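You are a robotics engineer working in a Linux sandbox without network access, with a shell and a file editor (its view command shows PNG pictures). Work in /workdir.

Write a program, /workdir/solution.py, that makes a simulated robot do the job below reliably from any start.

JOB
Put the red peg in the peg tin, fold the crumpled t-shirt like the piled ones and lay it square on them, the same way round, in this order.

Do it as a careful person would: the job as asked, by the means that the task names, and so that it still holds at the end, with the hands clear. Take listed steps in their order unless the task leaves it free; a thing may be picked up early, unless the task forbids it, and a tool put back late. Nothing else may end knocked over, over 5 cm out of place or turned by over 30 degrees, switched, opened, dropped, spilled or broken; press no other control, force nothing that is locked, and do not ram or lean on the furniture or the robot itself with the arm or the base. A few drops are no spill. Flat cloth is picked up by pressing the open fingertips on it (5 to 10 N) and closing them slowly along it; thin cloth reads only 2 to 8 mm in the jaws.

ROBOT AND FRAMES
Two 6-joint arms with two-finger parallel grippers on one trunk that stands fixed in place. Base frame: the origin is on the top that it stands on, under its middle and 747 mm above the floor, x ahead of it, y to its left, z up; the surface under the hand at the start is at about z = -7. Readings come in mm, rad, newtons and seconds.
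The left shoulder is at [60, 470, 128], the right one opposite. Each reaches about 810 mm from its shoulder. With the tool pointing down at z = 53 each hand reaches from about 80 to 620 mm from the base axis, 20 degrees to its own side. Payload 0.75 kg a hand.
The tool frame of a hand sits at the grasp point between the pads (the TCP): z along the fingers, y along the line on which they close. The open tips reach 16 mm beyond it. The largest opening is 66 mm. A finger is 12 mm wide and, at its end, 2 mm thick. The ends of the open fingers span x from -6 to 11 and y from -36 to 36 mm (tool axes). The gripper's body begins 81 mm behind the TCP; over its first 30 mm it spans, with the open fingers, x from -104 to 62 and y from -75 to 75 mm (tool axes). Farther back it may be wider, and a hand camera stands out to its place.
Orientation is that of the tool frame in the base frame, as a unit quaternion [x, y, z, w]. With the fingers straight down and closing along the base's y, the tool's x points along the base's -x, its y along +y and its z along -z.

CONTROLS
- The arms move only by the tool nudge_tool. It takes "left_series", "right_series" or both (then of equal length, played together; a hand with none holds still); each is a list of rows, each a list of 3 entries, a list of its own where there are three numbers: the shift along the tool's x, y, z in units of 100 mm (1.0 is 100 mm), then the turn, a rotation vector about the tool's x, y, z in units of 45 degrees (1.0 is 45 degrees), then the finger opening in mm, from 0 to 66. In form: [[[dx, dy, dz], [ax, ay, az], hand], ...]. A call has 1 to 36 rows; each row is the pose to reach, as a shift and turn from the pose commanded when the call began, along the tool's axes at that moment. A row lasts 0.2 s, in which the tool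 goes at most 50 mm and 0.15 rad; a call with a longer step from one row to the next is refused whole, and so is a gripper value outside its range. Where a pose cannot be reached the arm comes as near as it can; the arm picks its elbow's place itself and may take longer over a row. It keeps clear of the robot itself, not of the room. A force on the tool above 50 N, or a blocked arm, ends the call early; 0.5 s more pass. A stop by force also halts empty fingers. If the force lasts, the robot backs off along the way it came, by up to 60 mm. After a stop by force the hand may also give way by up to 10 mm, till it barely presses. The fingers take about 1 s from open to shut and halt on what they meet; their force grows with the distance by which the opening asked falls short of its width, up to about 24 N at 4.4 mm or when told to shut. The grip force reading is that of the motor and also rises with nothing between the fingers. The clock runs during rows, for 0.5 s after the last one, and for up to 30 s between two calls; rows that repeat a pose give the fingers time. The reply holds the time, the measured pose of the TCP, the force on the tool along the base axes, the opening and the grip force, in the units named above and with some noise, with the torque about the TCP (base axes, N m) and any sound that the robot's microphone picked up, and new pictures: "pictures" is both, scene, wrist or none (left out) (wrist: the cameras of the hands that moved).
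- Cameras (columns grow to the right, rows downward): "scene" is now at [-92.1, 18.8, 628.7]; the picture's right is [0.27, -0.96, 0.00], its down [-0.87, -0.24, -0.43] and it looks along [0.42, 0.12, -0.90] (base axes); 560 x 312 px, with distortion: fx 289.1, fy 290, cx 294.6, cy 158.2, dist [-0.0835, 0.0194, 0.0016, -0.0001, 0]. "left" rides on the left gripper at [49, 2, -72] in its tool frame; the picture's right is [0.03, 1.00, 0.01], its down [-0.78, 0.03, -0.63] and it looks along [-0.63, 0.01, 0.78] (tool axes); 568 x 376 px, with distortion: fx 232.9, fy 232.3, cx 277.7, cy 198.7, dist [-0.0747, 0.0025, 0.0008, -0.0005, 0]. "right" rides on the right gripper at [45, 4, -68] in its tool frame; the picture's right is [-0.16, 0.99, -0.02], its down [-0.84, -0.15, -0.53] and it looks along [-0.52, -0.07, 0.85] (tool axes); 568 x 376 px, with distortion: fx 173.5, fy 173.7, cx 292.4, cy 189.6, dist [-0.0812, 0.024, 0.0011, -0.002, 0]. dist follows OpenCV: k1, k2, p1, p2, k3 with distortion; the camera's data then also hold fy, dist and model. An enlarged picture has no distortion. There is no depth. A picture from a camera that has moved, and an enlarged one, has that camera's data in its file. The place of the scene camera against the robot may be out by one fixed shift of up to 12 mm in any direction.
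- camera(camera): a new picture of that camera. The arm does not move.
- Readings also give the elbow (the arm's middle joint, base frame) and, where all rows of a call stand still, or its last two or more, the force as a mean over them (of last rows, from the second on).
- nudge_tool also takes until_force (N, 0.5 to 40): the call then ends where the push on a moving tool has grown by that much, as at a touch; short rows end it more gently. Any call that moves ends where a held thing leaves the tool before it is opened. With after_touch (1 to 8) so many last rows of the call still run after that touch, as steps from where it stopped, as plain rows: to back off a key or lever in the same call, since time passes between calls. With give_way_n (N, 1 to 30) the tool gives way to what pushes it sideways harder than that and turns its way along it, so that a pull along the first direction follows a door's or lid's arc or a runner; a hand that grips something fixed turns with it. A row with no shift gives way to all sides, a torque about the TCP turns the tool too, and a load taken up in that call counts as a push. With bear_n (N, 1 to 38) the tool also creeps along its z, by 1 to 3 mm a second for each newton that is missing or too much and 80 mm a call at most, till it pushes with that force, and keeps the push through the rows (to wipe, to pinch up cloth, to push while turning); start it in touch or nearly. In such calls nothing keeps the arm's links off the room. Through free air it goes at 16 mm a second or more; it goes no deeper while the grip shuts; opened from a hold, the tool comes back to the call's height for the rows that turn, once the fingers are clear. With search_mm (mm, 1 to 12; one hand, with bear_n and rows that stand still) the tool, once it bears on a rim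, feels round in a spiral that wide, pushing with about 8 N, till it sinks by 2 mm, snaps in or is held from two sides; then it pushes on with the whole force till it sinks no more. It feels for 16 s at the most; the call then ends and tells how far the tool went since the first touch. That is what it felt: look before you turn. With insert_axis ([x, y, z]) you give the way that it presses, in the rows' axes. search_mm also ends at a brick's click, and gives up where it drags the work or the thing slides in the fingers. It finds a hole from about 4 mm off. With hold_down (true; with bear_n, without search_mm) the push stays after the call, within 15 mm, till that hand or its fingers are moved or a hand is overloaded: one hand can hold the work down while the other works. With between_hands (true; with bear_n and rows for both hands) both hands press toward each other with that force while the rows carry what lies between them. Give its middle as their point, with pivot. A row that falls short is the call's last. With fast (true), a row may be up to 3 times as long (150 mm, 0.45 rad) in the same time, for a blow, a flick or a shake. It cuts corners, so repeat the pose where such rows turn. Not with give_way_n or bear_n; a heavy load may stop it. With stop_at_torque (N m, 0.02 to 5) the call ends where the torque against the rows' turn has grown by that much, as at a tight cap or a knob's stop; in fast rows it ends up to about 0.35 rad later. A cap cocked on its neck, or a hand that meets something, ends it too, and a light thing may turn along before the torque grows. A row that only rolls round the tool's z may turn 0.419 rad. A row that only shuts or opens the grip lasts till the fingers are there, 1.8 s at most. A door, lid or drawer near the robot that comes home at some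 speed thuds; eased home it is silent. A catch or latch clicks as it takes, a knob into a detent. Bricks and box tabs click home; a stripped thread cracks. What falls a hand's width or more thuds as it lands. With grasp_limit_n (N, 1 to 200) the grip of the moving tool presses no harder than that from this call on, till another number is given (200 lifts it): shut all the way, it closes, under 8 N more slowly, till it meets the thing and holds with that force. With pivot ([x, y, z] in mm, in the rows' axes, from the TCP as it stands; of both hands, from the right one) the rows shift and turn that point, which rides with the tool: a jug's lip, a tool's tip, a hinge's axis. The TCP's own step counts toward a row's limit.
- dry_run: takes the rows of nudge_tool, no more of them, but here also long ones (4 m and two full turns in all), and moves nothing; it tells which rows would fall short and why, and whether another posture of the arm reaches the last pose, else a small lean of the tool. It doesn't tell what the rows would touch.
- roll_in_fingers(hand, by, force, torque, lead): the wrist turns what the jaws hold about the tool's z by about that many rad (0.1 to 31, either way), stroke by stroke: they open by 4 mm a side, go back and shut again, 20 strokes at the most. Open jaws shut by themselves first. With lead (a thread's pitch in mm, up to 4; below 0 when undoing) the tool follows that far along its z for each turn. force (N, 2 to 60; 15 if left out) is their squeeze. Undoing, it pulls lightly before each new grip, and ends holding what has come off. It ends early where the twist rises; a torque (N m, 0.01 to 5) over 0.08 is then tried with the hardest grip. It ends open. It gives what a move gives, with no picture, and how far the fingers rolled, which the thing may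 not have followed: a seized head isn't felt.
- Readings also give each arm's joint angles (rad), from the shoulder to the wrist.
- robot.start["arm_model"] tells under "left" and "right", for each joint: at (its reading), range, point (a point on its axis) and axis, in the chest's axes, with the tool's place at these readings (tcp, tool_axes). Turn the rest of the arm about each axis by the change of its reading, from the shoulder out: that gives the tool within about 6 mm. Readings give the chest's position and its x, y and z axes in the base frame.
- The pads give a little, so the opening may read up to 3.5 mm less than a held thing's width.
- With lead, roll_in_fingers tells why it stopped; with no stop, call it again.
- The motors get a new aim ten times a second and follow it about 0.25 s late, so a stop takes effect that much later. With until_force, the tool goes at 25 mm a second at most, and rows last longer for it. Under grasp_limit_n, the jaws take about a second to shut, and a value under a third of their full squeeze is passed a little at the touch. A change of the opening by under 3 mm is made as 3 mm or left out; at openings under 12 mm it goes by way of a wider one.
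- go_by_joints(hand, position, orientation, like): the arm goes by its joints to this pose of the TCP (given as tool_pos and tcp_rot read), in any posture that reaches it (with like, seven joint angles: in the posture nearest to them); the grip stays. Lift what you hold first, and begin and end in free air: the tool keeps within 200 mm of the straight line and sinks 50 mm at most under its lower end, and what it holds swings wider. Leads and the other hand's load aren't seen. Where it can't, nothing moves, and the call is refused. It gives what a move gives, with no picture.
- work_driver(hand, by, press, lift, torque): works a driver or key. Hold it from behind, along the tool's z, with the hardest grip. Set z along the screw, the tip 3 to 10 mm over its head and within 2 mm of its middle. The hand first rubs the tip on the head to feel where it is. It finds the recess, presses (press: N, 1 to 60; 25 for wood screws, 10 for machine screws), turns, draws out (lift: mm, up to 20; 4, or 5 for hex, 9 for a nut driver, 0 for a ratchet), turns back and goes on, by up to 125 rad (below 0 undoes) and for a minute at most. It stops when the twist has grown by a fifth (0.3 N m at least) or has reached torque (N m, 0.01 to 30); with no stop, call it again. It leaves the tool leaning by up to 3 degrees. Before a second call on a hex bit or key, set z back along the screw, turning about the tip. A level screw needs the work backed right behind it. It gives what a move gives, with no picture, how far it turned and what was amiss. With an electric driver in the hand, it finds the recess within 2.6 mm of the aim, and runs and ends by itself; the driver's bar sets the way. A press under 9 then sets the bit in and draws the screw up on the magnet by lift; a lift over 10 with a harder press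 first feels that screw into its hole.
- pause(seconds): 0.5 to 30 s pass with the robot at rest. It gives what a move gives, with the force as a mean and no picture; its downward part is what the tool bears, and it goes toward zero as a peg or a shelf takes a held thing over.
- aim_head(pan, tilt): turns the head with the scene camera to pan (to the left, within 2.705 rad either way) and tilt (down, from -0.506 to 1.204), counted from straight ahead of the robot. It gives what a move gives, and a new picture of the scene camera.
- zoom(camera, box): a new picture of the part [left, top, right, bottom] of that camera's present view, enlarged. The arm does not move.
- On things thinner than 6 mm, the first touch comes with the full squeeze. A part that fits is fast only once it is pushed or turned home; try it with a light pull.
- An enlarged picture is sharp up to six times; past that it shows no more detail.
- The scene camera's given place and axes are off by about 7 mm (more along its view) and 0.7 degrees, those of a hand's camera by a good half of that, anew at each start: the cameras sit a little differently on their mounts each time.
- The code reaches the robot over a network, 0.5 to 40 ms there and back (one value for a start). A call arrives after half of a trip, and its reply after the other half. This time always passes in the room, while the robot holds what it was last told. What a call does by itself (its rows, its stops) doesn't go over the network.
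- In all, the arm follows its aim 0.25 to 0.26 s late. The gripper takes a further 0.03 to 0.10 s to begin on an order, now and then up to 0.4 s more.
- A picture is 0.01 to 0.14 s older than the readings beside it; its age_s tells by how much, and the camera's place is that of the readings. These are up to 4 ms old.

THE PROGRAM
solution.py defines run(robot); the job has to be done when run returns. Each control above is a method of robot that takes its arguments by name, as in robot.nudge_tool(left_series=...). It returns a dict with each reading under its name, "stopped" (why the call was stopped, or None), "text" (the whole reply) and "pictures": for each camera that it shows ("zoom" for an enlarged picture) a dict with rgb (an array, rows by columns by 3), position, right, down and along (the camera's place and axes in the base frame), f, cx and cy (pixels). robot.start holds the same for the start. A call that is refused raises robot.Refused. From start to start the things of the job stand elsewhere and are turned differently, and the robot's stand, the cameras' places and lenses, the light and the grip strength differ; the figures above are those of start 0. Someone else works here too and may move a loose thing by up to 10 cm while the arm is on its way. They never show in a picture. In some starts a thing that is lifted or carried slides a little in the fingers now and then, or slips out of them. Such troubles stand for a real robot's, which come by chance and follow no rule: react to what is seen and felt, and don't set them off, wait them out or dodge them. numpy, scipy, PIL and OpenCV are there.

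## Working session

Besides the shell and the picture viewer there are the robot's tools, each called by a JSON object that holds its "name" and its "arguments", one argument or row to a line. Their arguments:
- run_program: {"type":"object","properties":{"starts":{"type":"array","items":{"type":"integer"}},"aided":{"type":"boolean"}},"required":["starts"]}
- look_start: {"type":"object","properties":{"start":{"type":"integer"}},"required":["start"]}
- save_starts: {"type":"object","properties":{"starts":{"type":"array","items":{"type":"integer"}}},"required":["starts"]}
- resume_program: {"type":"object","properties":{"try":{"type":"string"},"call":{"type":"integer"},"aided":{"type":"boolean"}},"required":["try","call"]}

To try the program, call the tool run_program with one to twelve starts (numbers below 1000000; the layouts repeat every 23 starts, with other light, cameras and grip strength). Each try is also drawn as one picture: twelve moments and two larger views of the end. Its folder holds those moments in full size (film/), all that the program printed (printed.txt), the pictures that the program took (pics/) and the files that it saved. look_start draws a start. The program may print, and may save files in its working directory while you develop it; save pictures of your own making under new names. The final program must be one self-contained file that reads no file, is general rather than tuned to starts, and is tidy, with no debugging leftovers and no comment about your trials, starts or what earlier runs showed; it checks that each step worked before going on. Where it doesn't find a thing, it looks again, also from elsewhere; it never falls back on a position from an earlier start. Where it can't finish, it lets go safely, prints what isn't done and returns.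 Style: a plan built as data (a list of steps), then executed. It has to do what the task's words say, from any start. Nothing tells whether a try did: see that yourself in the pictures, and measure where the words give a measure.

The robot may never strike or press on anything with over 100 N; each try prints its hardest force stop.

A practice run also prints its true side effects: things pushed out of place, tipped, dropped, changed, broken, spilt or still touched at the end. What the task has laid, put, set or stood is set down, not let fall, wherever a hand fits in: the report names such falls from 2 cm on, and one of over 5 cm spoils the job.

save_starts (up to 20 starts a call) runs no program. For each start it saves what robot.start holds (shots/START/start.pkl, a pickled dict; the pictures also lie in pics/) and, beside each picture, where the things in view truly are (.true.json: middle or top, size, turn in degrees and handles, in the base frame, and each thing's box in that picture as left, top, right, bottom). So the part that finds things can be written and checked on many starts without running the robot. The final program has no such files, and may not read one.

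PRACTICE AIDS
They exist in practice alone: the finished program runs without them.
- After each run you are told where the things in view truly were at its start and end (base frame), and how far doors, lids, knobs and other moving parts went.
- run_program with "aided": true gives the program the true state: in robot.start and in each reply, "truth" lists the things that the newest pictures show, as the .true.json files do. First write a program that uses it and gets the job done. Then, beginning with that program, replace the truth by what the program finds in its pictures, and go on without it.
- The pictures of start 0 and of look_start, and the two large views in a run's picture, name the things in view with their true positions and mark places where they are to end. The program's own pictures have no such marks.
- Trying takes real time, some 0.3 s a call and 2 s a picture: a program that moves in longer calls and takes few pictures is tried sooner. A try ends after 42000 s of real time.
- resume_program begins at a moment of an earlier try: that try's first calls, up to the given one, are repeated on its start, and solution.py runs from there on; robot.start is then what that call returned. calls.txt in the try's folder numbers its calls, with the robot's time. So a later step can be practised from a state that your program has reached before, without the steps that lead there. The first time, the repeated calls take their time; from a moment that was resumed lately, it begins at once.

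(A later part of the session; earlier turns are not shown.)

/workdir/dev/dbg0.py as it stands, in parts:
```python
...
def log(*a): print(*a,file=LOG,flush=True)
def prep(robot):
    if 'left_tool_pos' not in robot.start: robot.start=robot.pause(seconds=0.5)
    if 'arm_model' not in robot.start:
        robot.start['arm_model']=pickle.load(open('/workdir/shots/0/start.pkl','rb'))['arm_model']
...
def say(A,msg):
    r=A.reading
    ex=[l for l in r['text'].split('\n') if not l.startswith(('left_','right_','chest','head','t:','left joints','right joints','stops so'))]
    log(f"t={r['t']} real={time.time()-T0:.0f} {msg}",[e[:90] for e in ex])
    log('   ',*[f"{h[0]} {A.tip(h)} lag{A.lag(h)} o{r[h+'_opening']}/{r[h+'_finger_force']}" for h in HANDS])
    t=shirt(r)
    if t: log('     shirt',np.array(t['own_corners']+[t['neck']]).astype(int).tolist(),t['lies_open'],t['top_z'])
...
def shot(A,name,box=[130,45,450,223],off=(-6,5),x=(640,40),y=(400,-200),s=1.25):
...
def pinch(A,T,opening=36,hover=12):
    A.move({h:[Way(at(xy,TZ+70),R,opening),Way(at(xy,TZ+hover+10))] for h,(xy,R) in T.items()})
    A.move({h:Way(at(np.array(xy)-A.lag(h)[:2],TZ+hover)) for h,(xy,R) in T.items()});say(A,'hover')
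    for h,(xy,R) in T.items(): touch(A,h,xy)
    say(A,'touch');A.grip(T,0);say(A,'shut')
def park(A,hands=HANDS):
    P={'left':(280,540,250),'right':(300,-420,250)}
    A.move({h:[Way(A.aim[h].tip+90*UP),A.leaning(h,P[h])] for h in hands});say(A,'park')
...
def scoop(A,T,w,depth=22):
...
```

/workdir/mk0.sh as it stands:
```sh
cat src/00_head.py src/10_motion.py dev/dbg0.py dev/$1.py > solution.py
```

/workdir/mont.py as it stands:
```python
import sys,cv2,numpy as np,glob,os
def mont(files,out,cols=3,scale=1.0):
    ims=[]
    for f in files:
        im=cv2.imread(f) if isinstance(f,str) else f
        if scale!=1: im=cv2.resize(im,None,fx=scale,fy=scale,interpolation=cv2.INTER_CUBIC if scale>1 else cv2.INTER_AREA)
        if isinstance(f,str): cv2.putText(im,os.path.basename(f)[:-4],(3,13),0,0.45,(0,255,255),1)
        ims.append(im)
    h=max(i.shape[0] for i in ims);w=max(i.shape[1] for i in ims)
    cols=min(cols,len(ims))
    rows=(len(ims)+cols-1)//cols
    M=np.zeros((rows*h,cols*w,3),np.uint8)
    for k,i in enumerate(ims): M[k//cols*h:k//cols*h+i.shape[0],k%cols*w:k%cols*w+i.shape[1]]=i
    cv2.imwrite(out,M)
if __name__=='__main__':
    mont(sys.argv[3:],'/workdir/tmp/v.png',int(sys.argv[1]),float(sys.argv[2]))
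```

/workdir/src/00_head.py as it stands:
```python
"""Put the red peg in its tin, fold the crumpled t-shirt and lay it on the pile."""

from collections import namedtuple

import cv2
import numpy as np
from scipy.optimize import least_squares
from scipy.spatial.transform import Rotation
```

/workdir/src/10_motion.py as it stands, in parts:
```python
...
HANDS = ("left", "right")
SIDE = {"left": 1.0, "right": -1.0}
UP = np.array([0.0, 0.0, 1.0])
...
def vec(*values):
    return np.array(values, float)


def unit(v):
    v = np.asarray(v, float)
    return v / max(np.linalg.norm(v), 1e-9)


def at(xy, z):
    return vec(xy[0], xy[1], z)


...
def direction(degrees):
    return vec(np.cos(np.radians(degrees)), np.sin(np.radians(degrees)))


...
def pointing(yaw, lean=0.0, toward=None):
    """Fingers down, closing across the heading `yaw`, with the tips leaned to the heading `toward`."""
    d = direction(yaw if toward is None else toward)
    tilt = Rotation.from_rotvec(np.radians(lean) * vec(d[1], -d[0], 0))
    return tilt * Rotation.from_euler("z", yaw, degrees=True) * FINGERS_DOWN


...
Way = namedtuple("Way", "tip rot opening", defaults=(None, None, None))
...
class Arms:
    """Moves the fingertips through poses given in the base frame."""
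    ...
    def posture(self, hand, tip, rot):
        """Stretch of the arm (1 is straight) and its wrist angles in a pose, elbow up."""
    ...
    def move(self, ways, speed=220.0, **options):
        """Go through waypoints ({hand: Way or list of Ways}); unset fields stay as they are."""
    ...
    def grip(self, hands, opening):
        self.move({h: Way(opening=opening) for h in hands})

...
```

View /workdir/tmp/v.png

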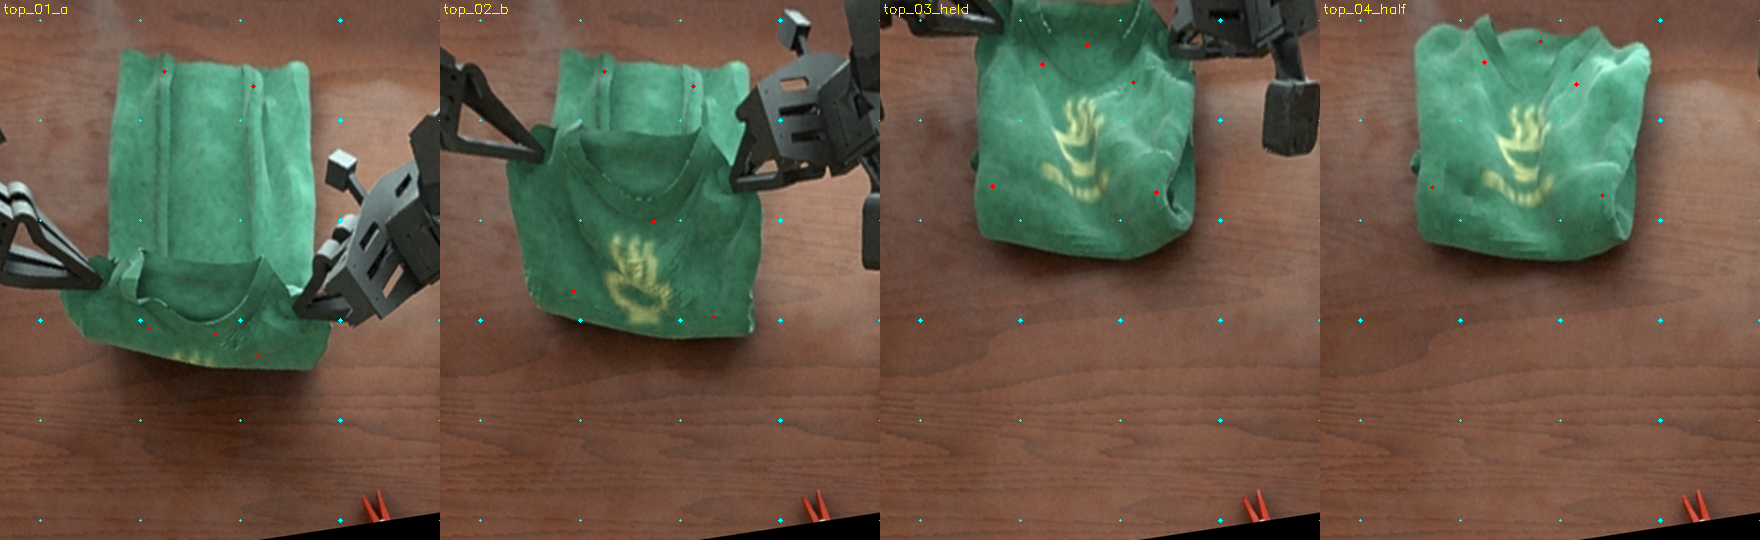

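```bash
cd /workdir && cat >> dev/dbg0.py <<'EOF'
def FL(h,toward,lean,flip,sign=1):
    z=pointing(toward,lean).apply(UP);n=Rotation.from_euler('y',flip,degrees=True).apply(UP)
    y=-SIDE[h]*sign*unit(n-(n@z)*z)
    return Rotation.from_matrix(np.c_[np.cross(y,z),y,z])
EOF
cat > dev/e8.py <<'EOF'
def both(A,x,y,z,flip,l,r,a=0,w=84):
    v=direction(a+90)*w
    W={h:Way(at(vec(x,y)+SIDE[h]*v,z),FL(h,*s,flip)) for h,s in zip(HANDS,(l,r))}
    log(x,y,z,[np.round(A.posture(h,W[h].tip,W[h].rot),2).tolist() for h in HANDS]);return W
UPW=[(190,128,60,25,(-110,48),(100,48)),(220,128,160,65,(-110,52),(100,52)),(260,120,270,90,(-105,52),(100,52))]
OVER=[(230,-80,280,100,(-100,55),(115,45)),(130,-229,280,105,(-110,60),(135,30)),(-50,-229,275,110,(-130,62),(165,45),-3)]
DOWN=[(-80,-229,245,110,(-130,62),(165,48),-3),(-66,-230,215,115,(-130,62),(165,48),-3)]
LAY=[(-5,-234,175,130,(-125,58),(160,45),-3),(60,-237,120,150,(-120,52),(155,42),-3),(100,-240,70,165,(-115,48),(150,42),-3)]
def run(robot):
    prep(robot);A=Arms(robot)
    kw=dict(box=[165,55,415,235],x=(620,80),y=(340,-100),s=1)
    scoop(A,{'left':((190,224),FL('left',-110,42,0),vec(0,-1,0)),'right':((190,28),FL('right',100,42,0),vec(0,1,0))},52,22)
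    shot(A,'pinch',**kw)
    def go(L): W=[both(A,*a) for a in L];return A.move({h:[w[h] for w in W] for h in HANDS})
    go(UPW);say(A,'up');robot.camera(camera='scene')
    A.reading=robot.aim_head(pan=-0.8,tilt=1.2)
    go(OVER);say(A,'over');robot.camera(camera='scene')
    go(DOWN);say(A,'touchdown');robot.camera(camera='scene')
    go(LAY);say(A,'laid');robot.camera(camera='scene')
    A.grip(HANDS,24)
    A.move({h:[Way(A.aim[h].tip+vec(15,32*SIDE[h],10)),Way(A.aim[h].tip+vec(150,32*SIDE[h],100))] for h in HANDS});say(A,'off')
    robot.camera(camera='scene');shot(A,'pile',box=[200,80,440,240],x=(230,-130),y=(-80,-400),s=0.7)
EOF
cat > tmp/a.py <<'EOF'
import os;os.chdir('/workdir/tmp')
exec(''.join(open('/workdir/'+f).read() for f in ('src/00_head.py','src/10_motion.py','dev/dbg0.py','dev/e8.py')))
class R: start=pickle.load(open('/workdir/shots/0/start.pkl','rb'))
A=Arms(R);log=print
for a in UPW+OVER+DOWN+LAY: both(A,*a)
EOF
python3 tmp/a.py; sh mk0.sh e8
```

```text
190 128 60 [[0.37, -1.14, 0.93, 0.05], [0.66, 1.25, 0.45, 0.52]]
220 128 160 [[0.48, -0.99, 1.23, -1.05], [0.71, 0.98, 0.63, 1.54]]
260 120 270 [[0.63, -0.91, 1.41, -1.74], [0.81, 0.74, 0.94, 2.22]]
230 -80 280 [[0.74, -0.83, 0.89, -2.27], [0.69, 0.78, 1.44, 2.14]]
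130 -229 280 [[0.87, -0.81, 0.8, -2.56], [0.62, 0.53, 1.89, 2.24]]
-50 -229 275 [[0.88, -0.91, 0.84, -2.71], [0.53, 0.79, 1.69, 2.98]]
-80 -229 245 [[0.85, -0.96, 0.73, -2.66], [0.47, 0.83, 1.48, 3.02]]
-66 -230 215 [[0.84, -1.06, 0.71, -2.58], [0.43, 0.84, 1.5, 2.89]]
-5 -234 175 [[0.82, -1.03, 0.7, -2.7], [0.39, 0.75, 1.64, 2.54]]
60 -237 120 [[0.82, -0.95, 0.68, -2.93], [0.36, 0.62, 1.55, 2.24]]
100 -240 70 [[0.83, -0.9, 0.63, 3.14], [0.34, 0.59, 1.36, 2.09]]
```

```bash
cd /workdir && sed -i 's/275,110,/275,100,/; s/245,110,/245,100,/; s/215,115,/215,110,/; s/120,150,/120,138,/; s/70,165,/70,145,/; s/(165,4/(155,4/g; s/(160,45)/(155,45)/' dev/e8.py && python3 tmp/a.py | tail -6; sh mk0.sh e8
```

```text
-50 -229 275 [[0.88, -0.91, 0.84, -2.57], [0.52, 0.77, 1.6, 2.92]]
-80 -229 245 [[0.85, -0.96, 0.73, -2.51], [0.46, 0.77, 1.35, 3.01]]
-66 -230 215 [[0.84, -1.06, 0.71, -2.52], [0.41, 0.82, 1.39, 2.9]]
-5 -234 175 [[0.82, -1.03, 0.7, -2.7], [0.38, 0.76, 1.63, 2.55]]
60 -237 120 [[0.82, -0.95, 0.68, -2.77], [0.36, 0.62, 1.55, 2.17]]
100 -240 70 [[0.83, -0.9, 0.63, -2.84], [0.34, 0.59, 1.36, 1.94]]
```

{"name": "resume_program", "arguments": {
  "try": "022_start0",
  "call": 85,
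  "aided": true
}}

```text
start 0: the program ran to its end; ended at 171 s after 25 calls; force stops 0; side effects: ft shirt is still touched; picture: runs/028_start0/film.png
truly, at the start (base frame, mm): red peg middle [97.0, -36.0, 1.0], turned 22.0 degrees; peg tin top [259.0, -184.0, -3.0], turned -94.0 degrees; green t-shirt middle [123.0, 217.0, 18.0], its own corners (two of the hem, then the upper outer ends) [[137.0, 205.0, -6.0], [124.0, 270.0, -6.0], [116.0, 312.0, -2.0], [160.0, 126.0, -6.0]], the middle of its top edge [161.0, 325.0, -6.0], 24% lying open; blue peg middle [279.0, -161.0, 5.0], turned -94.0 degrees; peg tin middle [259.0, -184.0, 10.0], turned -94.0 degrees; washing basket middle [462.0, 547.0, 30.0], turned 11.0 degrees; folded green t-shirt middle [36.0, -235.0, 24.0], turned -93.0 degrees; folded green t-shirt middle [47.0, -231.0, 3.0], turned -95.0 degrees
truly, at the end (base frame, mm): red peg middle [97.0, -36.0, 1.0], turned 22.0 degrees; peg tin top [259.0, -184.0, -3.0], turned -94.0 degrees; green t-shirt middle [9.0, -324.0, 56.0], its own corners (two of the hem, then the upper outer ends) [[-38.0, -202.0, 47.0], [108.0, -301.0, 45.0], [0.0, -364.0, 59.0], [63.0, -288.0, 37.0]], the middle of its top edge [35.0, -270.0, 74.0], 16% lying open; blue peg middle [279.0, -161.0, 5.0], turned -94.0 degrees; peg tin middle [259.0, -184.0, 10.0], turned -94.0 degrees; folded green t-shirt middle [36.0, -235.0, 24.0], turned -93.0 degrees; folded green t-shirt middle [47.0, -231.0, 3.0], turned -95.0 degrees
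```

```bash
cd /workdir && grep -v '^-\?[0-9]' runs/028*/log.txt; python3 mont.py 3 1 runs/028*/pics/*scene.png runs/028*/pics/*zoom.png runs/028*/top*pile.png
```

```text
aim restored
t=146.8 real=20 hover []
    l [186.2 218.7  21.9] lag[10.4  1.7 -0.5] o51.6/0.0 r [188.   33.6  23.2] lag[ 5.9 -1.9  0.8] o52.6/0.1
     shirt [[151, 212, 11], [147, 65, -5], [284, 89, 4], [241, 177, 13], [158, 131, -5]] 0.3 32.0
low [193.2 236.   -5.5]
low [191.2 198.4  -5.9]
low [192.2  16.4  -0.6]
low [194.   49.4  -0.4]
t=155.9 real=96 shut []
    l [182.6 180.6   8.2] lag[6.8 4.6 3.1] o7.7/22.7 r [187.1  69.1  15.3] lag[ 5.  -7.4  4.3] o7.2/21.3
     shirt [[140, 188, -1], [146, 72, 5], [278, 88, 3], [238, 164, 17], [156, 129, -5]] 0.26 46.0
t=159.4 real=136 up ['stopped in row 12 (left hand): the held thing left the tool; the commanded pose is now the']
    l [228.  214.4 186.2] lag[0. 0. 0.] o0.0/0.0 r [221.9  34.6 178.8] lag[0. 0. 0.] o6.7/20.2
     shirt [[110, 62, 27], [199, 60, 188], [242, 13, 64], [207, 99, 31], [168, 38, 120]] 0.15 211.0
t=164.8 real=195 over []
    l [ -45.1 -144.9  264.2] lag[  0.5   0.2 -10.8] o0.0/0.1 r [ -53.5 -309.9  273.2] lag[ 0.9  3.  -1.8] o6.7/20.0
     shirt [[-75, -224, 80], [-48, -273, 266], [-18, -361, 178], [57, -280, 42], [-67, -267, 197]] 0.14 297.0
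t=165.6 real=205 touchdown ['left hand out of reach, approached as far as the arm can: row 1 (row 1: the arm would meet']
    l [ -61.5 -146.1  254.3] lag[0. 0. 0.] o0.0/0.1 r [ -84.7 -311.3  243.8] lag[0. 0. 0.] o6.7/19.4
     shirt [[-75, -214, 54], [-80, -274, 238], [-48, -366, 151], [56, -281, 44], [-94, -265, 169]] 0.17 267.0
t=167.6 real=234 laid []
    l [  97.6 -154.4   64.7] lag[-6.8  1.7 -5.3] o0.0/0.0 r [  90.8 -321.9   71. ] lag[-4.8  2.   1. ] o6.7/20.2
     shirt [[-39, -203, 47], [94, -296, 61], [1, -364, 60], [63, -288, 37], [37, -273, 74]] 0.16 129.0
t=170.7 real=264 off []
    l [ 250.3 -122.6  162.8] lag[-4.1  1.5 -7.2] o24.0/0.0 r [ 239.  -354.1  163.9] lag[-6.6  1.8 -6.1] o23.8/0.0
     shirt [[-38, -202, 47], [108, -301, 45], [0, -364, 59], [63, -288, 37], [35, -270, 74]] 0.16 127.0
```

View /workdir/tmp/v.png

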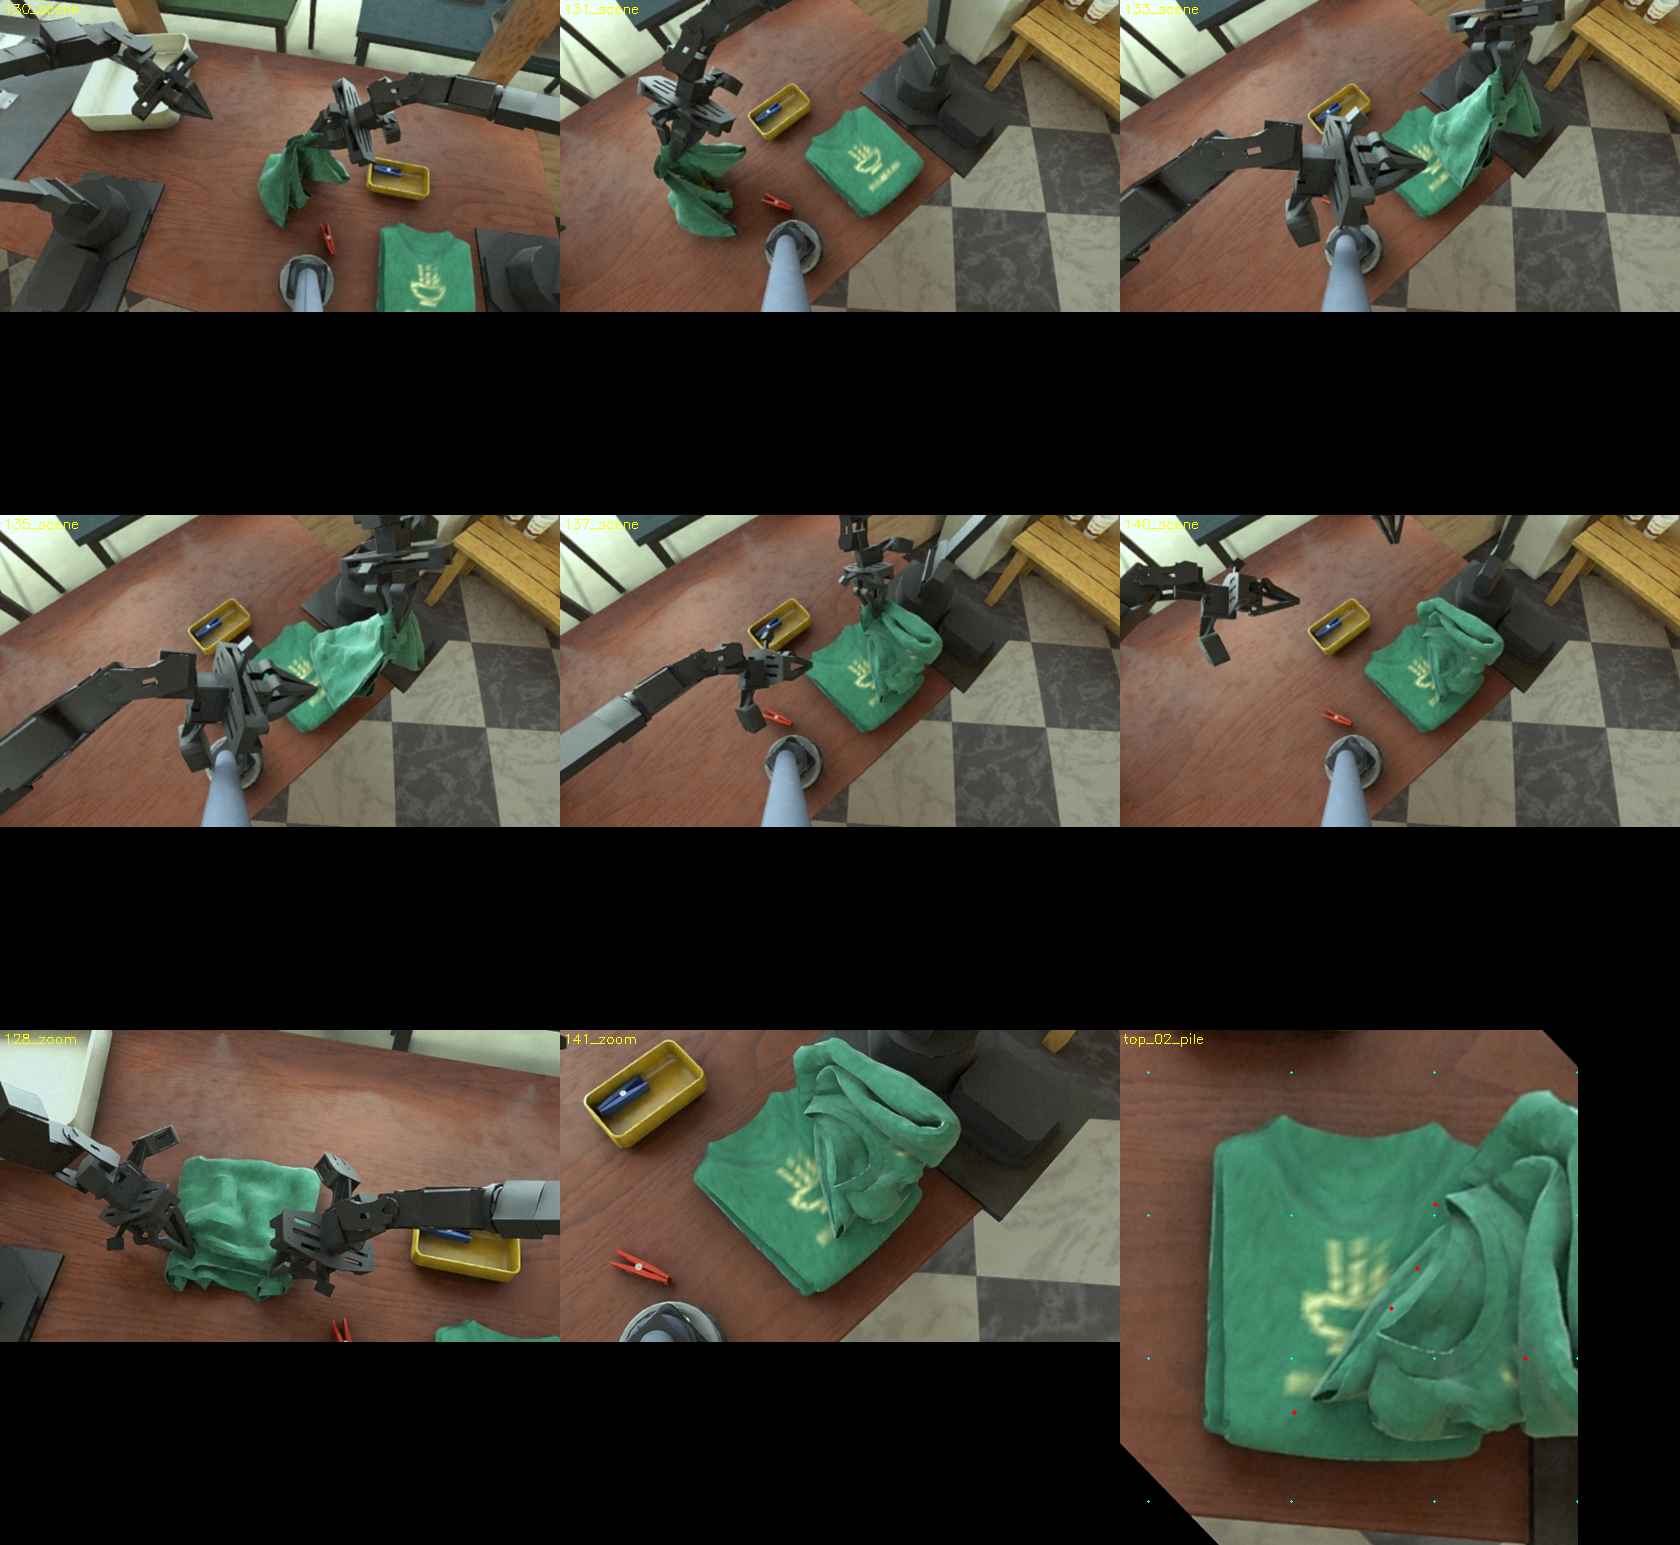

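```bash
cd /workdir && sed -i 's/def FL(h,toward,lean,flip,sign=1)/def FL(h,toward,lean,flip,sign=-1)/' dev/dbg0.py && python3 - <<'EOF'
s=open('/workdir/dev/e8.py').read()
s=s.replace("w=84","w=73").replace("FL('left',-110,42,0)","FL('left',-100,45,32)").replace("FL('right',100,42,0)","FL('right',100,45,25)").replace(",52,22)",",58,22)")
s=s.replace("(190,128,60,25,","(205,128,60,50,").replace("(220,128,160,65,","(225,128,160,75,").replace("120,138,","120,150,").replace("70,145,","70,165,").replace("(190,224)","(182,224)").replace("(190,28)","(182,28)")
open('/workdir/dev/e8.py','w').write(s)
EOF
cat >> tmp/a.py <<'EOF'
print(A.posture('left',vec(195,215,15),FL('left',-100,45,32)),A.posture('right',vec(195,35,15),FL('right',100,45,25)))
EOF
python3 tmp/a.py; sh mk0.sh e8
```

```text
205 128 60 [[0.4, -1.14, 0.93, 2.61], [0.68, 1.19, 0.48, -2.07]]
225 128 160 [[0.49, -1.0, 1.2, 1.91], [0.73, 0.97, 0.64, -1.42]]
260 120 270 [[0.63, -0.91, 1.38, 1.38], [0.83, 0.73, 0.94, -0.9]]
230 -80 280 [[0.75, -0.82, 0.88, 0.86], [0.7, 0.77, 1.42, -0.98]]
130 -229 280 [[0.89, -0.79, 0.81, 0.55], [0.63, 0.53, 1.85, -0.85]]
-50 -229 275 [[0.89, -0.9, 0.86, 0.55], [0.52, 0.76, 1.57, -0.22]]
-80 -229 245 [[0.87, -0.94, 0.75, 0.6], [0.46, 0.77, 1.33, -0.16]]
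-66 -230 215 [[0.85, -1.03, 0.72, 0.59], [0.42, 0.82, 1.36, -0.26]]
-5 -234 175 [[0.84, -1.0, 0.71, 0.4], [0.39, 0.77, 1.57, -0.58]]
60 -237 120 [[0.84, -0.92, 0.7, 0.18], [0.37, 0.64, 1.51, -0.87]]
100 -240 70 [[0.84, -0.87, 0.64, -0.05], [0.35, 0.62, 1.34, -1.03]]
Posture(stretch=np.float64(0.3241574099777444), roll=np.float64(-1.4168880051527852), bend=np.float64(0.719562752053481), spin=np.float64(-3.0865599049007137)) Posture(stretch=np.float64(0.646906333000877), roll=np.float64(1.3376331892168354), bend=np.float64(0.4238451227632803), spin=np.float64(-2.723375235184051))
```

{"name": "resume_program", "arguments": {
  "try": "022_start0",
  "call": 85,
  "aided": true
}}

```text
start 0: the program ran to its end; ended at 171 s after 25 calls; force stops 0; side effects: ft shirt is still touched; picture: runs/029_start0/film.png
truly, at the start (base frame, mm): red peg middle [97.0, -36.0, 1.0], turned 22.0 degrees; peg tin top [259.0, -184.0, -3.0], turned -94.0 degrees; green t-shirt middle [123.0, 217.0, 18.0], its own corners (two of the hem, then the upper outer ends) [[137.0, 205.0, -6.0], [124.0, 270.0, -6.0], [116.0, 312.0, -2.0], [160.0, 126.0, -6.0]], the middle of its top edge [161.0, 325.0, -6.0], 24% lying open; blue peg middle [279.0, -161.0, 5.0], turned -94.0 degrees; peg tin middle [259.0, -184.0, 10.0], turned -94.0 degrees; washing basket middle [462.0, 547.0, 30.0], turned 11.0 degrees; folded green t-shirt middle [36.0, -235.0, 24.0], turned -93.0 degrees; folded green t-shirt middle [47.0, -231.0, 3.0], turned -95.0 degrees
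truly, at the end (base frame, mm): red peg middle [97.0, -36.0, 1.0], turned 22.0 degrees; peg tin top [259.0, -184.0, -3.0], turned -94.0 degrees; green t-shirt middle [5.0, -286.0, 50.0], its own corners (two of the hem, then the upper outer ends) [[74.0, -247.0, 41.0], [99.0, -277.0, 63.0], [0.0, -315.0, 51.0], [-96.0, -269.0, 16.0]], the middle of its top edge [-3.0, -272.0, 58.0], 26% lying open; blue peg middle [279.0, -161.0, 5.0], turned -94.0 degrees; peg tin middle [259.0, -184.0, 10.0], turned -94.0 degrees; folded green t-shirt middle [36.0, -235.0, 24.0], turned -93.0 degrees; folded green t-shirt middle [47.0, -231.0, 3.0], turned -95.0 degrees
```

```bash
cd /workdir && grep -v '^-\?[0-9]' runs/029*/log.txt; python3 mont.py 3 1 runs/029*/pics/*scene.png runs/029*/pics/*zoom.png
```

```text
aim restored
t=148.4 real=18 hover ['left hand out of reach, approached as far as the arm can: row 1 (row 1: joint 6 at its end']
    l [208.1 221.5  36.1] lag[0. 0. 0.] o57.6/0.0 r [197.1  33.4  21.7] lag[0. 0. 0.] o58.6/0.1
     shirt [[150, 211, 10], [147, 65, -5], [284, 89, 4], [241, 177, 13], [158, 131, -5]] 0.3 32.0
low [190.  239.1  18.8]
low [185.7 217.7  11.5]
low [184.1  15.5   2.7]
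low [183.   51.3   3. ]
t=156.8 real=83 shut []
    l [203.2 198.5  26.1] lag[ 0.2 -1.2  6. ] o1.9/24.1 r [196.1  69.2  18.8] lag[-1.  -5.2  4.6] o7.2/16.8
     shirt [[146, 209, 9], [152, 81, -5], [283, 92, 3], [242, 176, 13], [158, 132, -5]] 0.28 33.0
t=159.4 real=110 up []
    l [256.5 193.1 269.5] lag[-3.5  0.1 -0.5] o1.9/23.9 r [253.5  46.5 257.6] lag[ -6.5  -0.5 -12.4] o6.7/16.3
     shirt [[233, 137, 234], [216, 67, 242], [279, 48, 143], [214, 99, 94], [180, 51, 174]] 0.17 277.0
t=164.7 real=155 over []
    l [ -45.9 -154.3  270.6] lag[ 0.3  1.8 -4.4] o1.9/24.3 r [ -52.5 -300.7  284.5] lag[1.3 1.2 9.5] o6.7/15.5
     shirt [[-70, -215, 245], [-80, -277, 275], [-28, -305, 174], [-91, -264, 86], [-114, -271, 205]] 0.16 304.0
t=165.7 real=162 touchdown []
    l [ -63.4 -156.5  219. ] lag[-1.2  0.6  4. ] o1.9/23.9 r [ -70.3 -304.1  224. ] lag[-0.5 -1.2  9. ] o6.7/16.0
     shirt [[-86, -218, 192], [-98, -281, 217], [-47, -303, 115], [-106, -262, 27], [-134, -278, 143]] 0.17 242.0
t=167.5 real=180 laid []
    l [  99.3 -166.1   71.2] lag[-4.6  1.   1.2] o1.9/24.4 r [  96.1 -309.7   81.8] lag[-0.1  3.2 11.8] o6.7/15.8
     shirt [[77, -235, 63], [73, -282, 80], [2, -314, 51], [-98, -271, 19], [3, -272, 64]] 0.26 99.0
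t=170.5 real=206 off []
    l [ 250.6 -134.1  170.8] lag[-3.2  1.   0.8] o23.8/0.0 r [ 241.4 -344.5  176.4] lag[-4.8  0.4  6.4] o23.5/0.0
     shirt [[74, -247, 41], [99, -277, 63], [0, -315, 51], [-96, -269, 16], [-3, -272, 58]] 0.26 93.0
```

View /workdir/tmp/v.png

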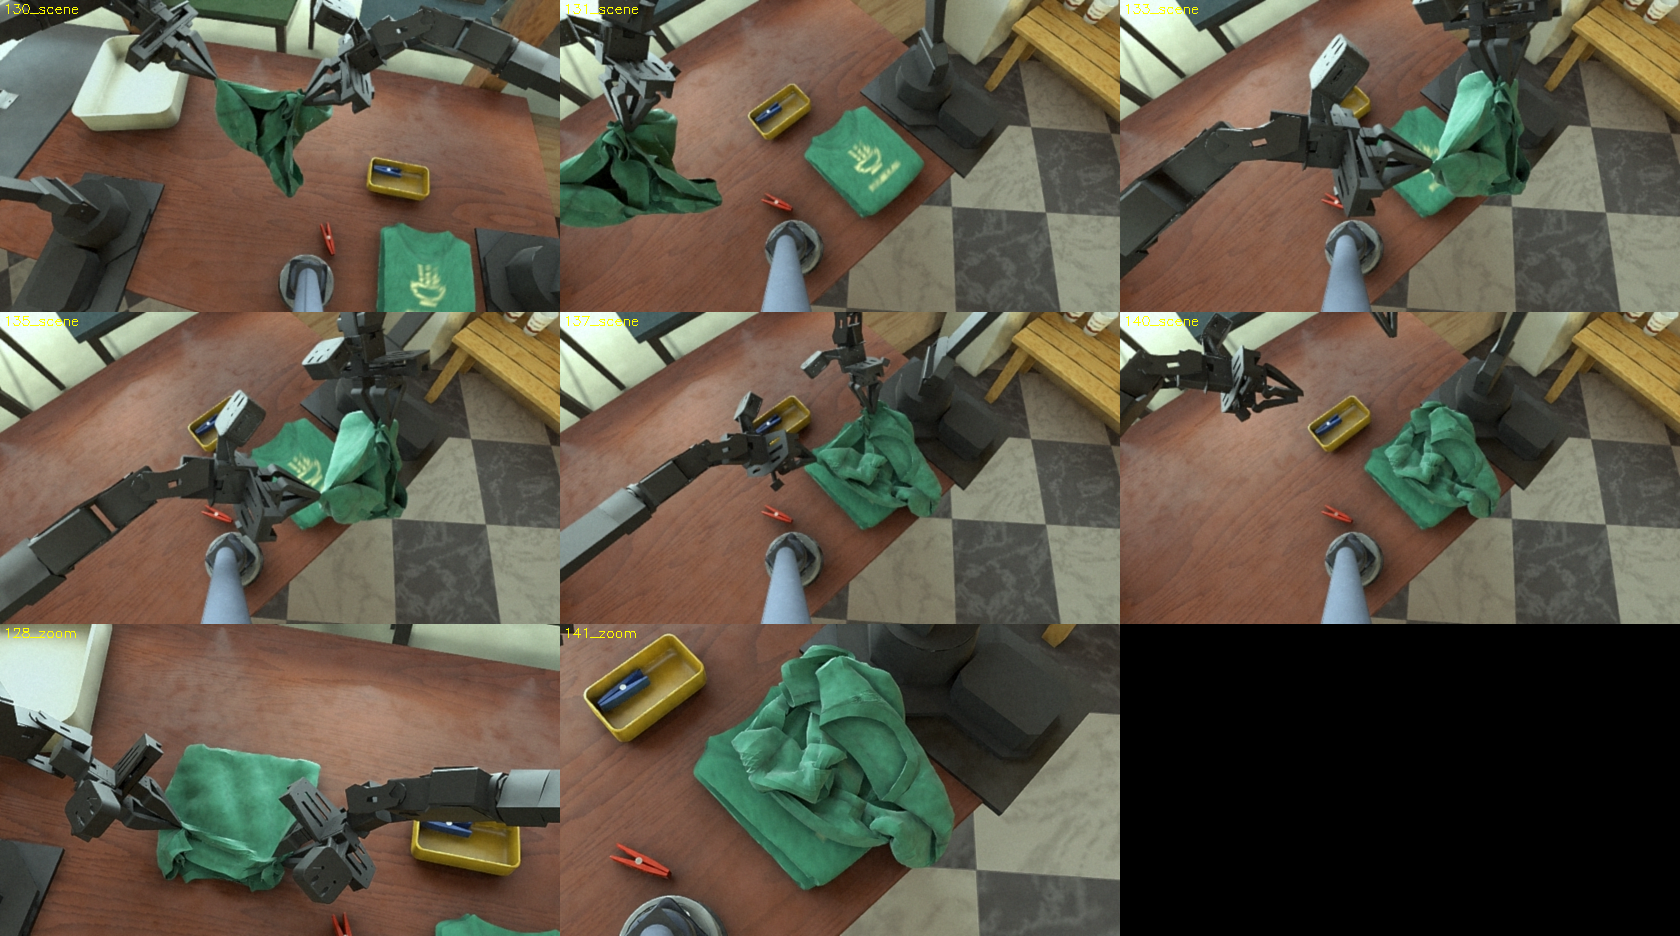

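```bash
cd /workdir && sed -i "s/FL('left',-100,45,32)/FL('left',-95,42,46)/; s/,58,22)/,62,22)/" dev/e8.py tmp/a.py && python3 tmp/a.py | tail -1; sh mk0.sh e8
```

```text
Posture(stretch=np.float64(0.31462113385032214), roll=np.float64(-1.4306310796869024), bend=np.float64(0.6106705114024721), spin=np.float64(2.8012327006450928)) Posture(stretch=np.float64(0.646906333000877), roll=np.float64(1.3376331892168354), bend=np.float64(0.4238451227632803), spin=np.float64(-2.723375235184051))
```

{"name": "resume_program", "arguments": {
  "try": "022_start0",
  "call": 85,
  "aided": true
}}

```text
start 0: the program ran to its end; ended at 171 s after 25 calls; force stops 0; side effects: none; picture: runs/030_start0/film.png
truly, at the start (base frame, mm): red peg middle [97.0, -36.0, 1.0], turned 22.0 degrees; peg tin top [259.0, -184.0, -3.0], turned -94.0 degrees; green t-shirt middle [123.0, 217.0, 18.0], its own corners (two of the hem, then the upper outer ends) [[137.0, 205.0, -6.0], [124.0, 270.0, -6.0], [116.0, 312.0, -2.0], [160.0, 126.0, -6.0]], the middle of its top edge [161.0, 325.0, -6.0], 24% lying open; blue peg middle [279.0, -161.0, 5.0], turned -94.0 degrees; peg tin middle [259.0, -184.0, 10.0], turned -94.0 degrees; washing basket middle [462.0, 547.0, 30.0], turned 11.0 degrees; folded green t-shirt middle [36.0, -235.0, 24.0], turned -93.0 degrees; folded green t-shirt middle [47.0, -231.0, 3.0], turned -95.0 degrees
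truly, at the end (base frame, mm): red peg middle [97.0, -36.0, 1.0], turned 22.0 degrees; peg tin top [259.0, -184.0, -3.0], turned -94.0 degrees; green t-shirt middle [63.0, -229.0, 48.0], its own corners (two of the hem, then the upper outer ends) [[188.0, -180.0, 12.0], [144.0, -276.0, 62.0], [27.0, -271.0, 43.0], [87.0, -188.0, 44.0]], the middle of its top edge [144.0, -250.0, 62.0], 27% lying open; blue peg middle [279.0, -161.0, 5.0], turned -94.0 degrees; peg tin middle [259.0, -184.0, 10.0], turned -94.0 degrees; folded green t-shirt middle [36.0, -235.0, 24.0], turned -93.0 degrees; folded green t-shirt middle [47.0, -231.0, 3.0], turned -95.0 degrees
```

```bash
cd /workdir && grep -v '^-\?[0-9]' runs/030*/log.txt; python3 mont.py 3 1 runs/030*/pics/*scene.png runs/030*/pics/*zoom.png
```

```text
aim restored
t=148.1 real=18 hover []
    l [209.6 223.8  16.2] lag[10.7  1.7  0.7] o61.7/0.0 r [198.   35.1  23.4] lag[ 6.7 -0.9  0.5] o61.4/0.1
     shirt [[150, 211, 10], [147, 65, -5], [284, 89, 4], [241, 177, 13], [158, 131, -5]] 0.3 32.0
low [184.3 236.5  -2.9]
low [182.7 202.9  -2.8]
low [184.4  16.5   2.6]
low [186.6  49.8   2.8]
t=157.3 real=93 shut []
    l [206.2 185.    7.6] lag[7.3 3.9 5.2] o8.2/23.5 r [196.3  72.   19.9] lag[ 5.1 -5.1  4.8] o8.4/16.1
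     shirt [[166, 179, 2], [153, 88, 0], [283, 94, 2], [230, 171, 8], [160, 128, -5]] 0.24 43.0
t=159.8 real=124 up []
    l [253.4 193.2 269.1] lag[-6.6  0.2 -0.9] o7.7/22.7 r [245.6  46.4 264.7] lag[-14.4  -0.6  -5.3] o7.7/14.5
     shirt [[215, 168, 286], [210, 75, 257], [261, 96, 165], [259, 172, 242], [212, 127, 263]] 0.11 314.0
t=165.0 real=183 over []
    l [ -41.7 -154.8  261. ] lag[  4.5   1.3 -14. ] o7.4/21.5 r [ -55.4 -302.   271.7] lag[-1.6 -0.1 -3.3] o7.4/14.2
     shirt [[-76, -177, 291], [-75, -275, 279], [-49, -264, 166], [-43, -179, 234], [-85, -222, 273]] 0.09 307.0
t=165.9 real=194 touchdown []
    l [ -57.1 -156.3  207.7] lag[ 5.1  0.8 -7.3] o7.4/22.2 r [ -71.2 -303.7  210.4] lag[-1.3 -0.8 -4.6] o7.4/13.9
     shirt [[-87, -183, 239], [-89, -278, 220], [-53, -263, 109], [-57, -181, 180], [-97, -225, 220]] 0.1 253.0
t=167.7 real=223 laid []
    l [ 100.4 -164.4   67.9] lag[-3.5  2.7 -2.1] o7.2/21.8 r [ 101.6 -306.9   74.5] lag[5.4 6.  4.5] o7.4/14.0
     shirt [[99, -212, 92], [87, -284, 91], [27, -272, 43], [86, -189, 47], [88, -237, 96]] 0.23 111.0
t=170.8 real=276 off []
    l [ 255.6 -128.7  166.9] lag[ 1.8  6.4 -3.1] o24.2/0.0 r [ 240.7 -346.7  173. ] lag[-5.5 -1.8  3. ] o24.5/0.1
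     shirt [[188, -180, 12], [144, -276, 62], [27, -271, 43], [87, -188, 44], [144, -250, 62]] 0.27 78.0
```

View /workdir/tmp/v.png

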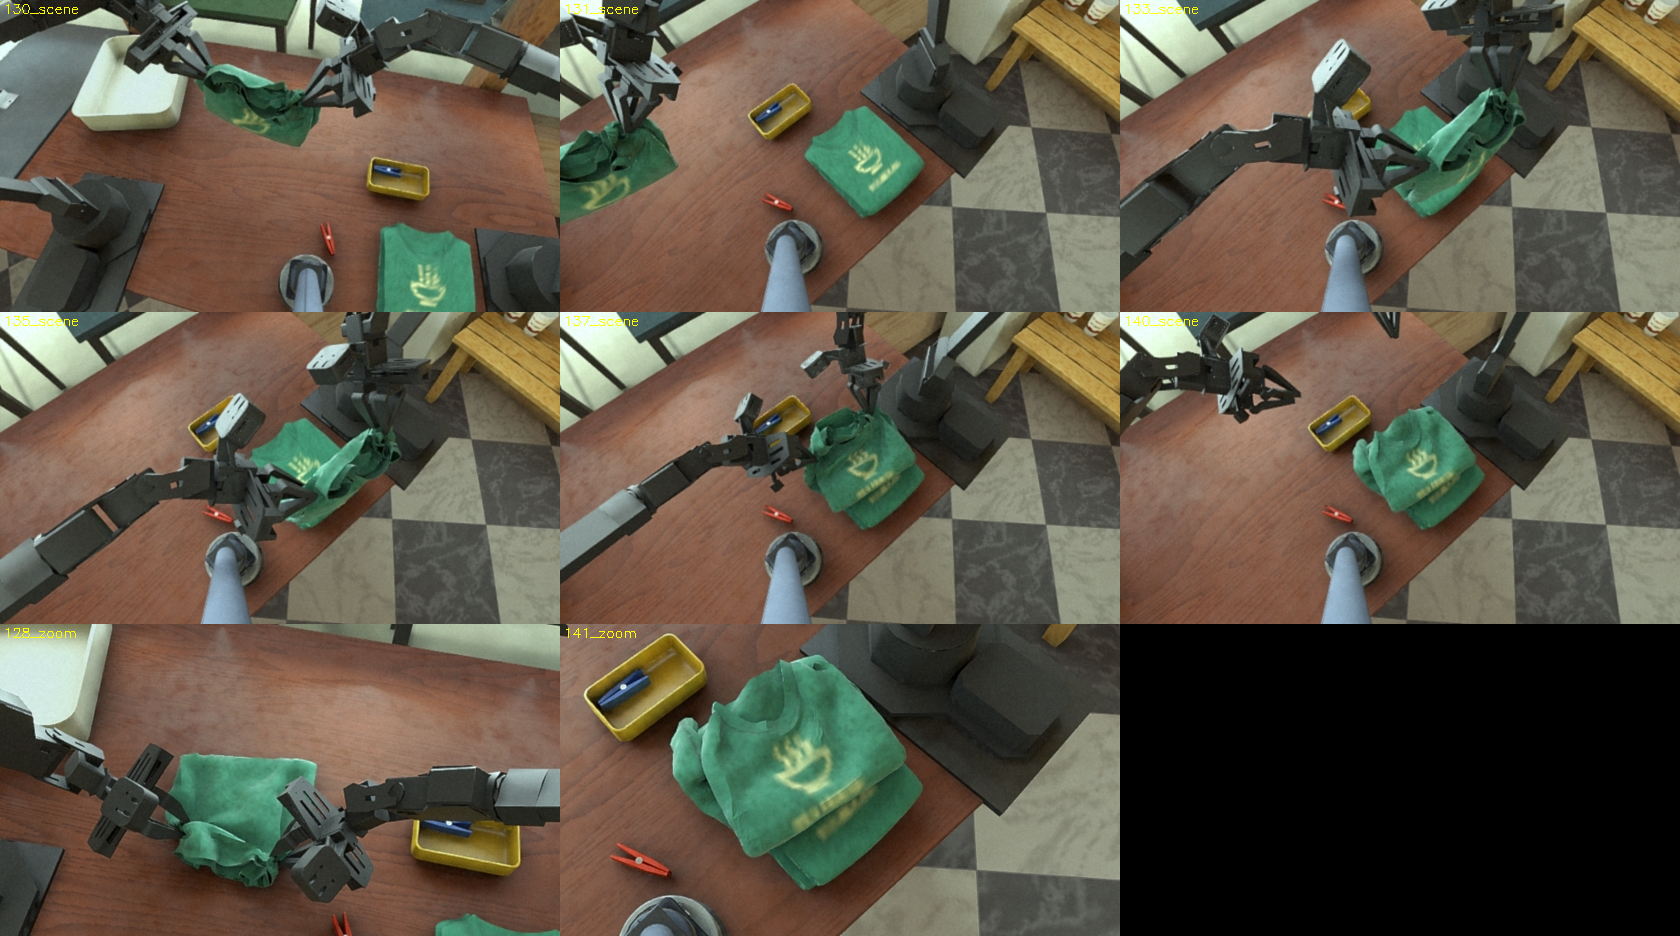

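```bash
cd /workdir
ls runs/016_start0 runs/016_start0/pics; python3 mont.py 2 1.3 runs/016*/top*.png
```

```text
runs/016_start0:
calls.txt
film
film.png
log.txt
pics
printed.txt
solution.py
top_01_sleevelay.png
top_02_laid.png

runs/016_start0/pics:
036_scene.json
036_scene.png
037_zoom.json
037_zoom.png
046_scene.json
046_scene.png
051_zoom.json
051_zoom.png
```

View /workdir/tmp/v.png

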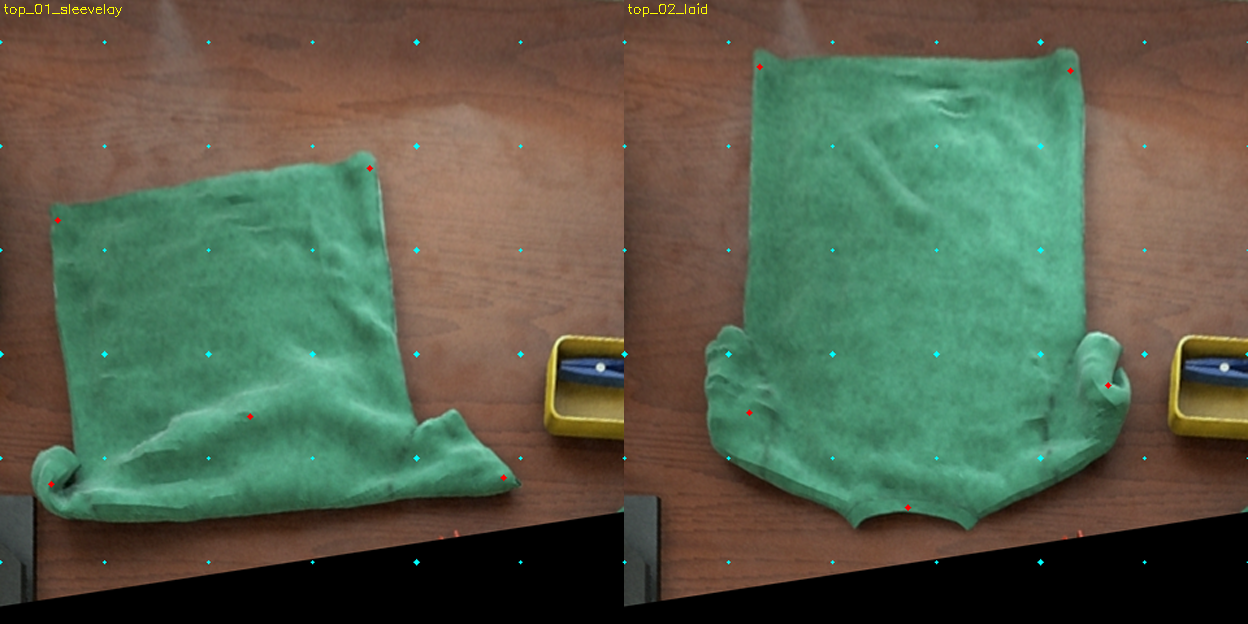

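```bash
cd /workdir && cat > dev/e10.py <<'EOF'
def run(robot):
    prep(robot);A=Arms(robot);cy=120
    kw=dict(box=[150,75,410,220],x=(480,100),y=(400,-160),s=1)
    P={'left':(232,cy+186),'right':(232,cy-190)}
    pinch(A,{h:(P[h],pointing(0)) for h in HANDS},opening=30);shot(A,'pinch',**kw)
    def both(x,w,z): return {h:Way(vec(x,cy+SIDE[h]*w,z)) for h in HANDS}
    def go(*W): return A.move({h:[w[h] for w in W] for h in HANDS})
    go(both(232,180,60));say(A,'up');robot.camera(camera='left');robot.camera(camera='right');shot(A,'up',**kw)
    go(both(232,186,30),both(232,150,12),both(232,186,8));say(A,'down')
    A.grip(HANDS,20);park(A);shot(A,'spread',**kw)
EOF
sh mk0.sh e10
```

```text
(no output)
```

{"name": "resume_program", "arguments": {
  "try": "016_start0",
  "call": 38,
  "aided": true
}}

```text
start 0: the program ran to its end; ended at 83 s after 14 calls; force stops 0; side effects: none; picture: runs/031_start0/film.png
truly, at the start (base frame, mm): red peg middle [97.0, -36.0, 1.0], turned 22.0 degrees; peg tin top [259.0, -184.0, -3.0], turned -94.0 degrees; green t-shirt middle [123.0, 217.0, 18.0], its own corners (two of the hem, then the upper outer ends) [[137.0, 205.0, -6.0], [124.0, 270.0, -6.0], [116.0, 312.0, -2.0], [160.0, 126.0, -6.0]], the middle of its top edge [161.0, 325.0, -6.0], 24% lying open; blue peg middle [279.0, -161.0, 5.0], turned -94.0 degrees; peg tin middle [259.0, -184.0, 10.0], turned -94.0 degrees; washing basket middle [462.0, 547.0, 30.0], turned 11.0 degrees; folded green t-shirt middle [36.0, -235.0, 24.0], turned -93.0 degrees; folded green t-shirt middle [47.0, -231.0, 3.0], turned -95.0 degrees
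truly, at the end (base frame, mm): red peg middle [97.0, -36.0, 1.0], turned 22.0 degrees; peg tin top [259.0, -184.0, -3.0], turned -94.0 degrees; green t-shirt middle [348.0, 124.0, -3.0], its own corners (two of the hem, then the upper outer ends) [[573.0, 273.0, -5.0], [570.0, -27.0, 3.0], [236.0, -88.0, -5.0], [260.0, 301.0, -4.0]], the middle of its top edge [159.0, 127.0, -5.0], 92% lying open; washing basket middle [462.0, 547.0, 30.0], turned 11.0 degrees; peg tin middle [259.0, -184.0, 10.0], turned -94.0 degrees; blue peg middle [279.0, -161.0, 5.0], turned -94.0 degrees; folded green t-shirt middle [36.0, -235.0, 24.0], turned -93.0 degrees; folded green t-shirt middle [47.0, -231.0, 3.0], turned -95.0 degrees
```

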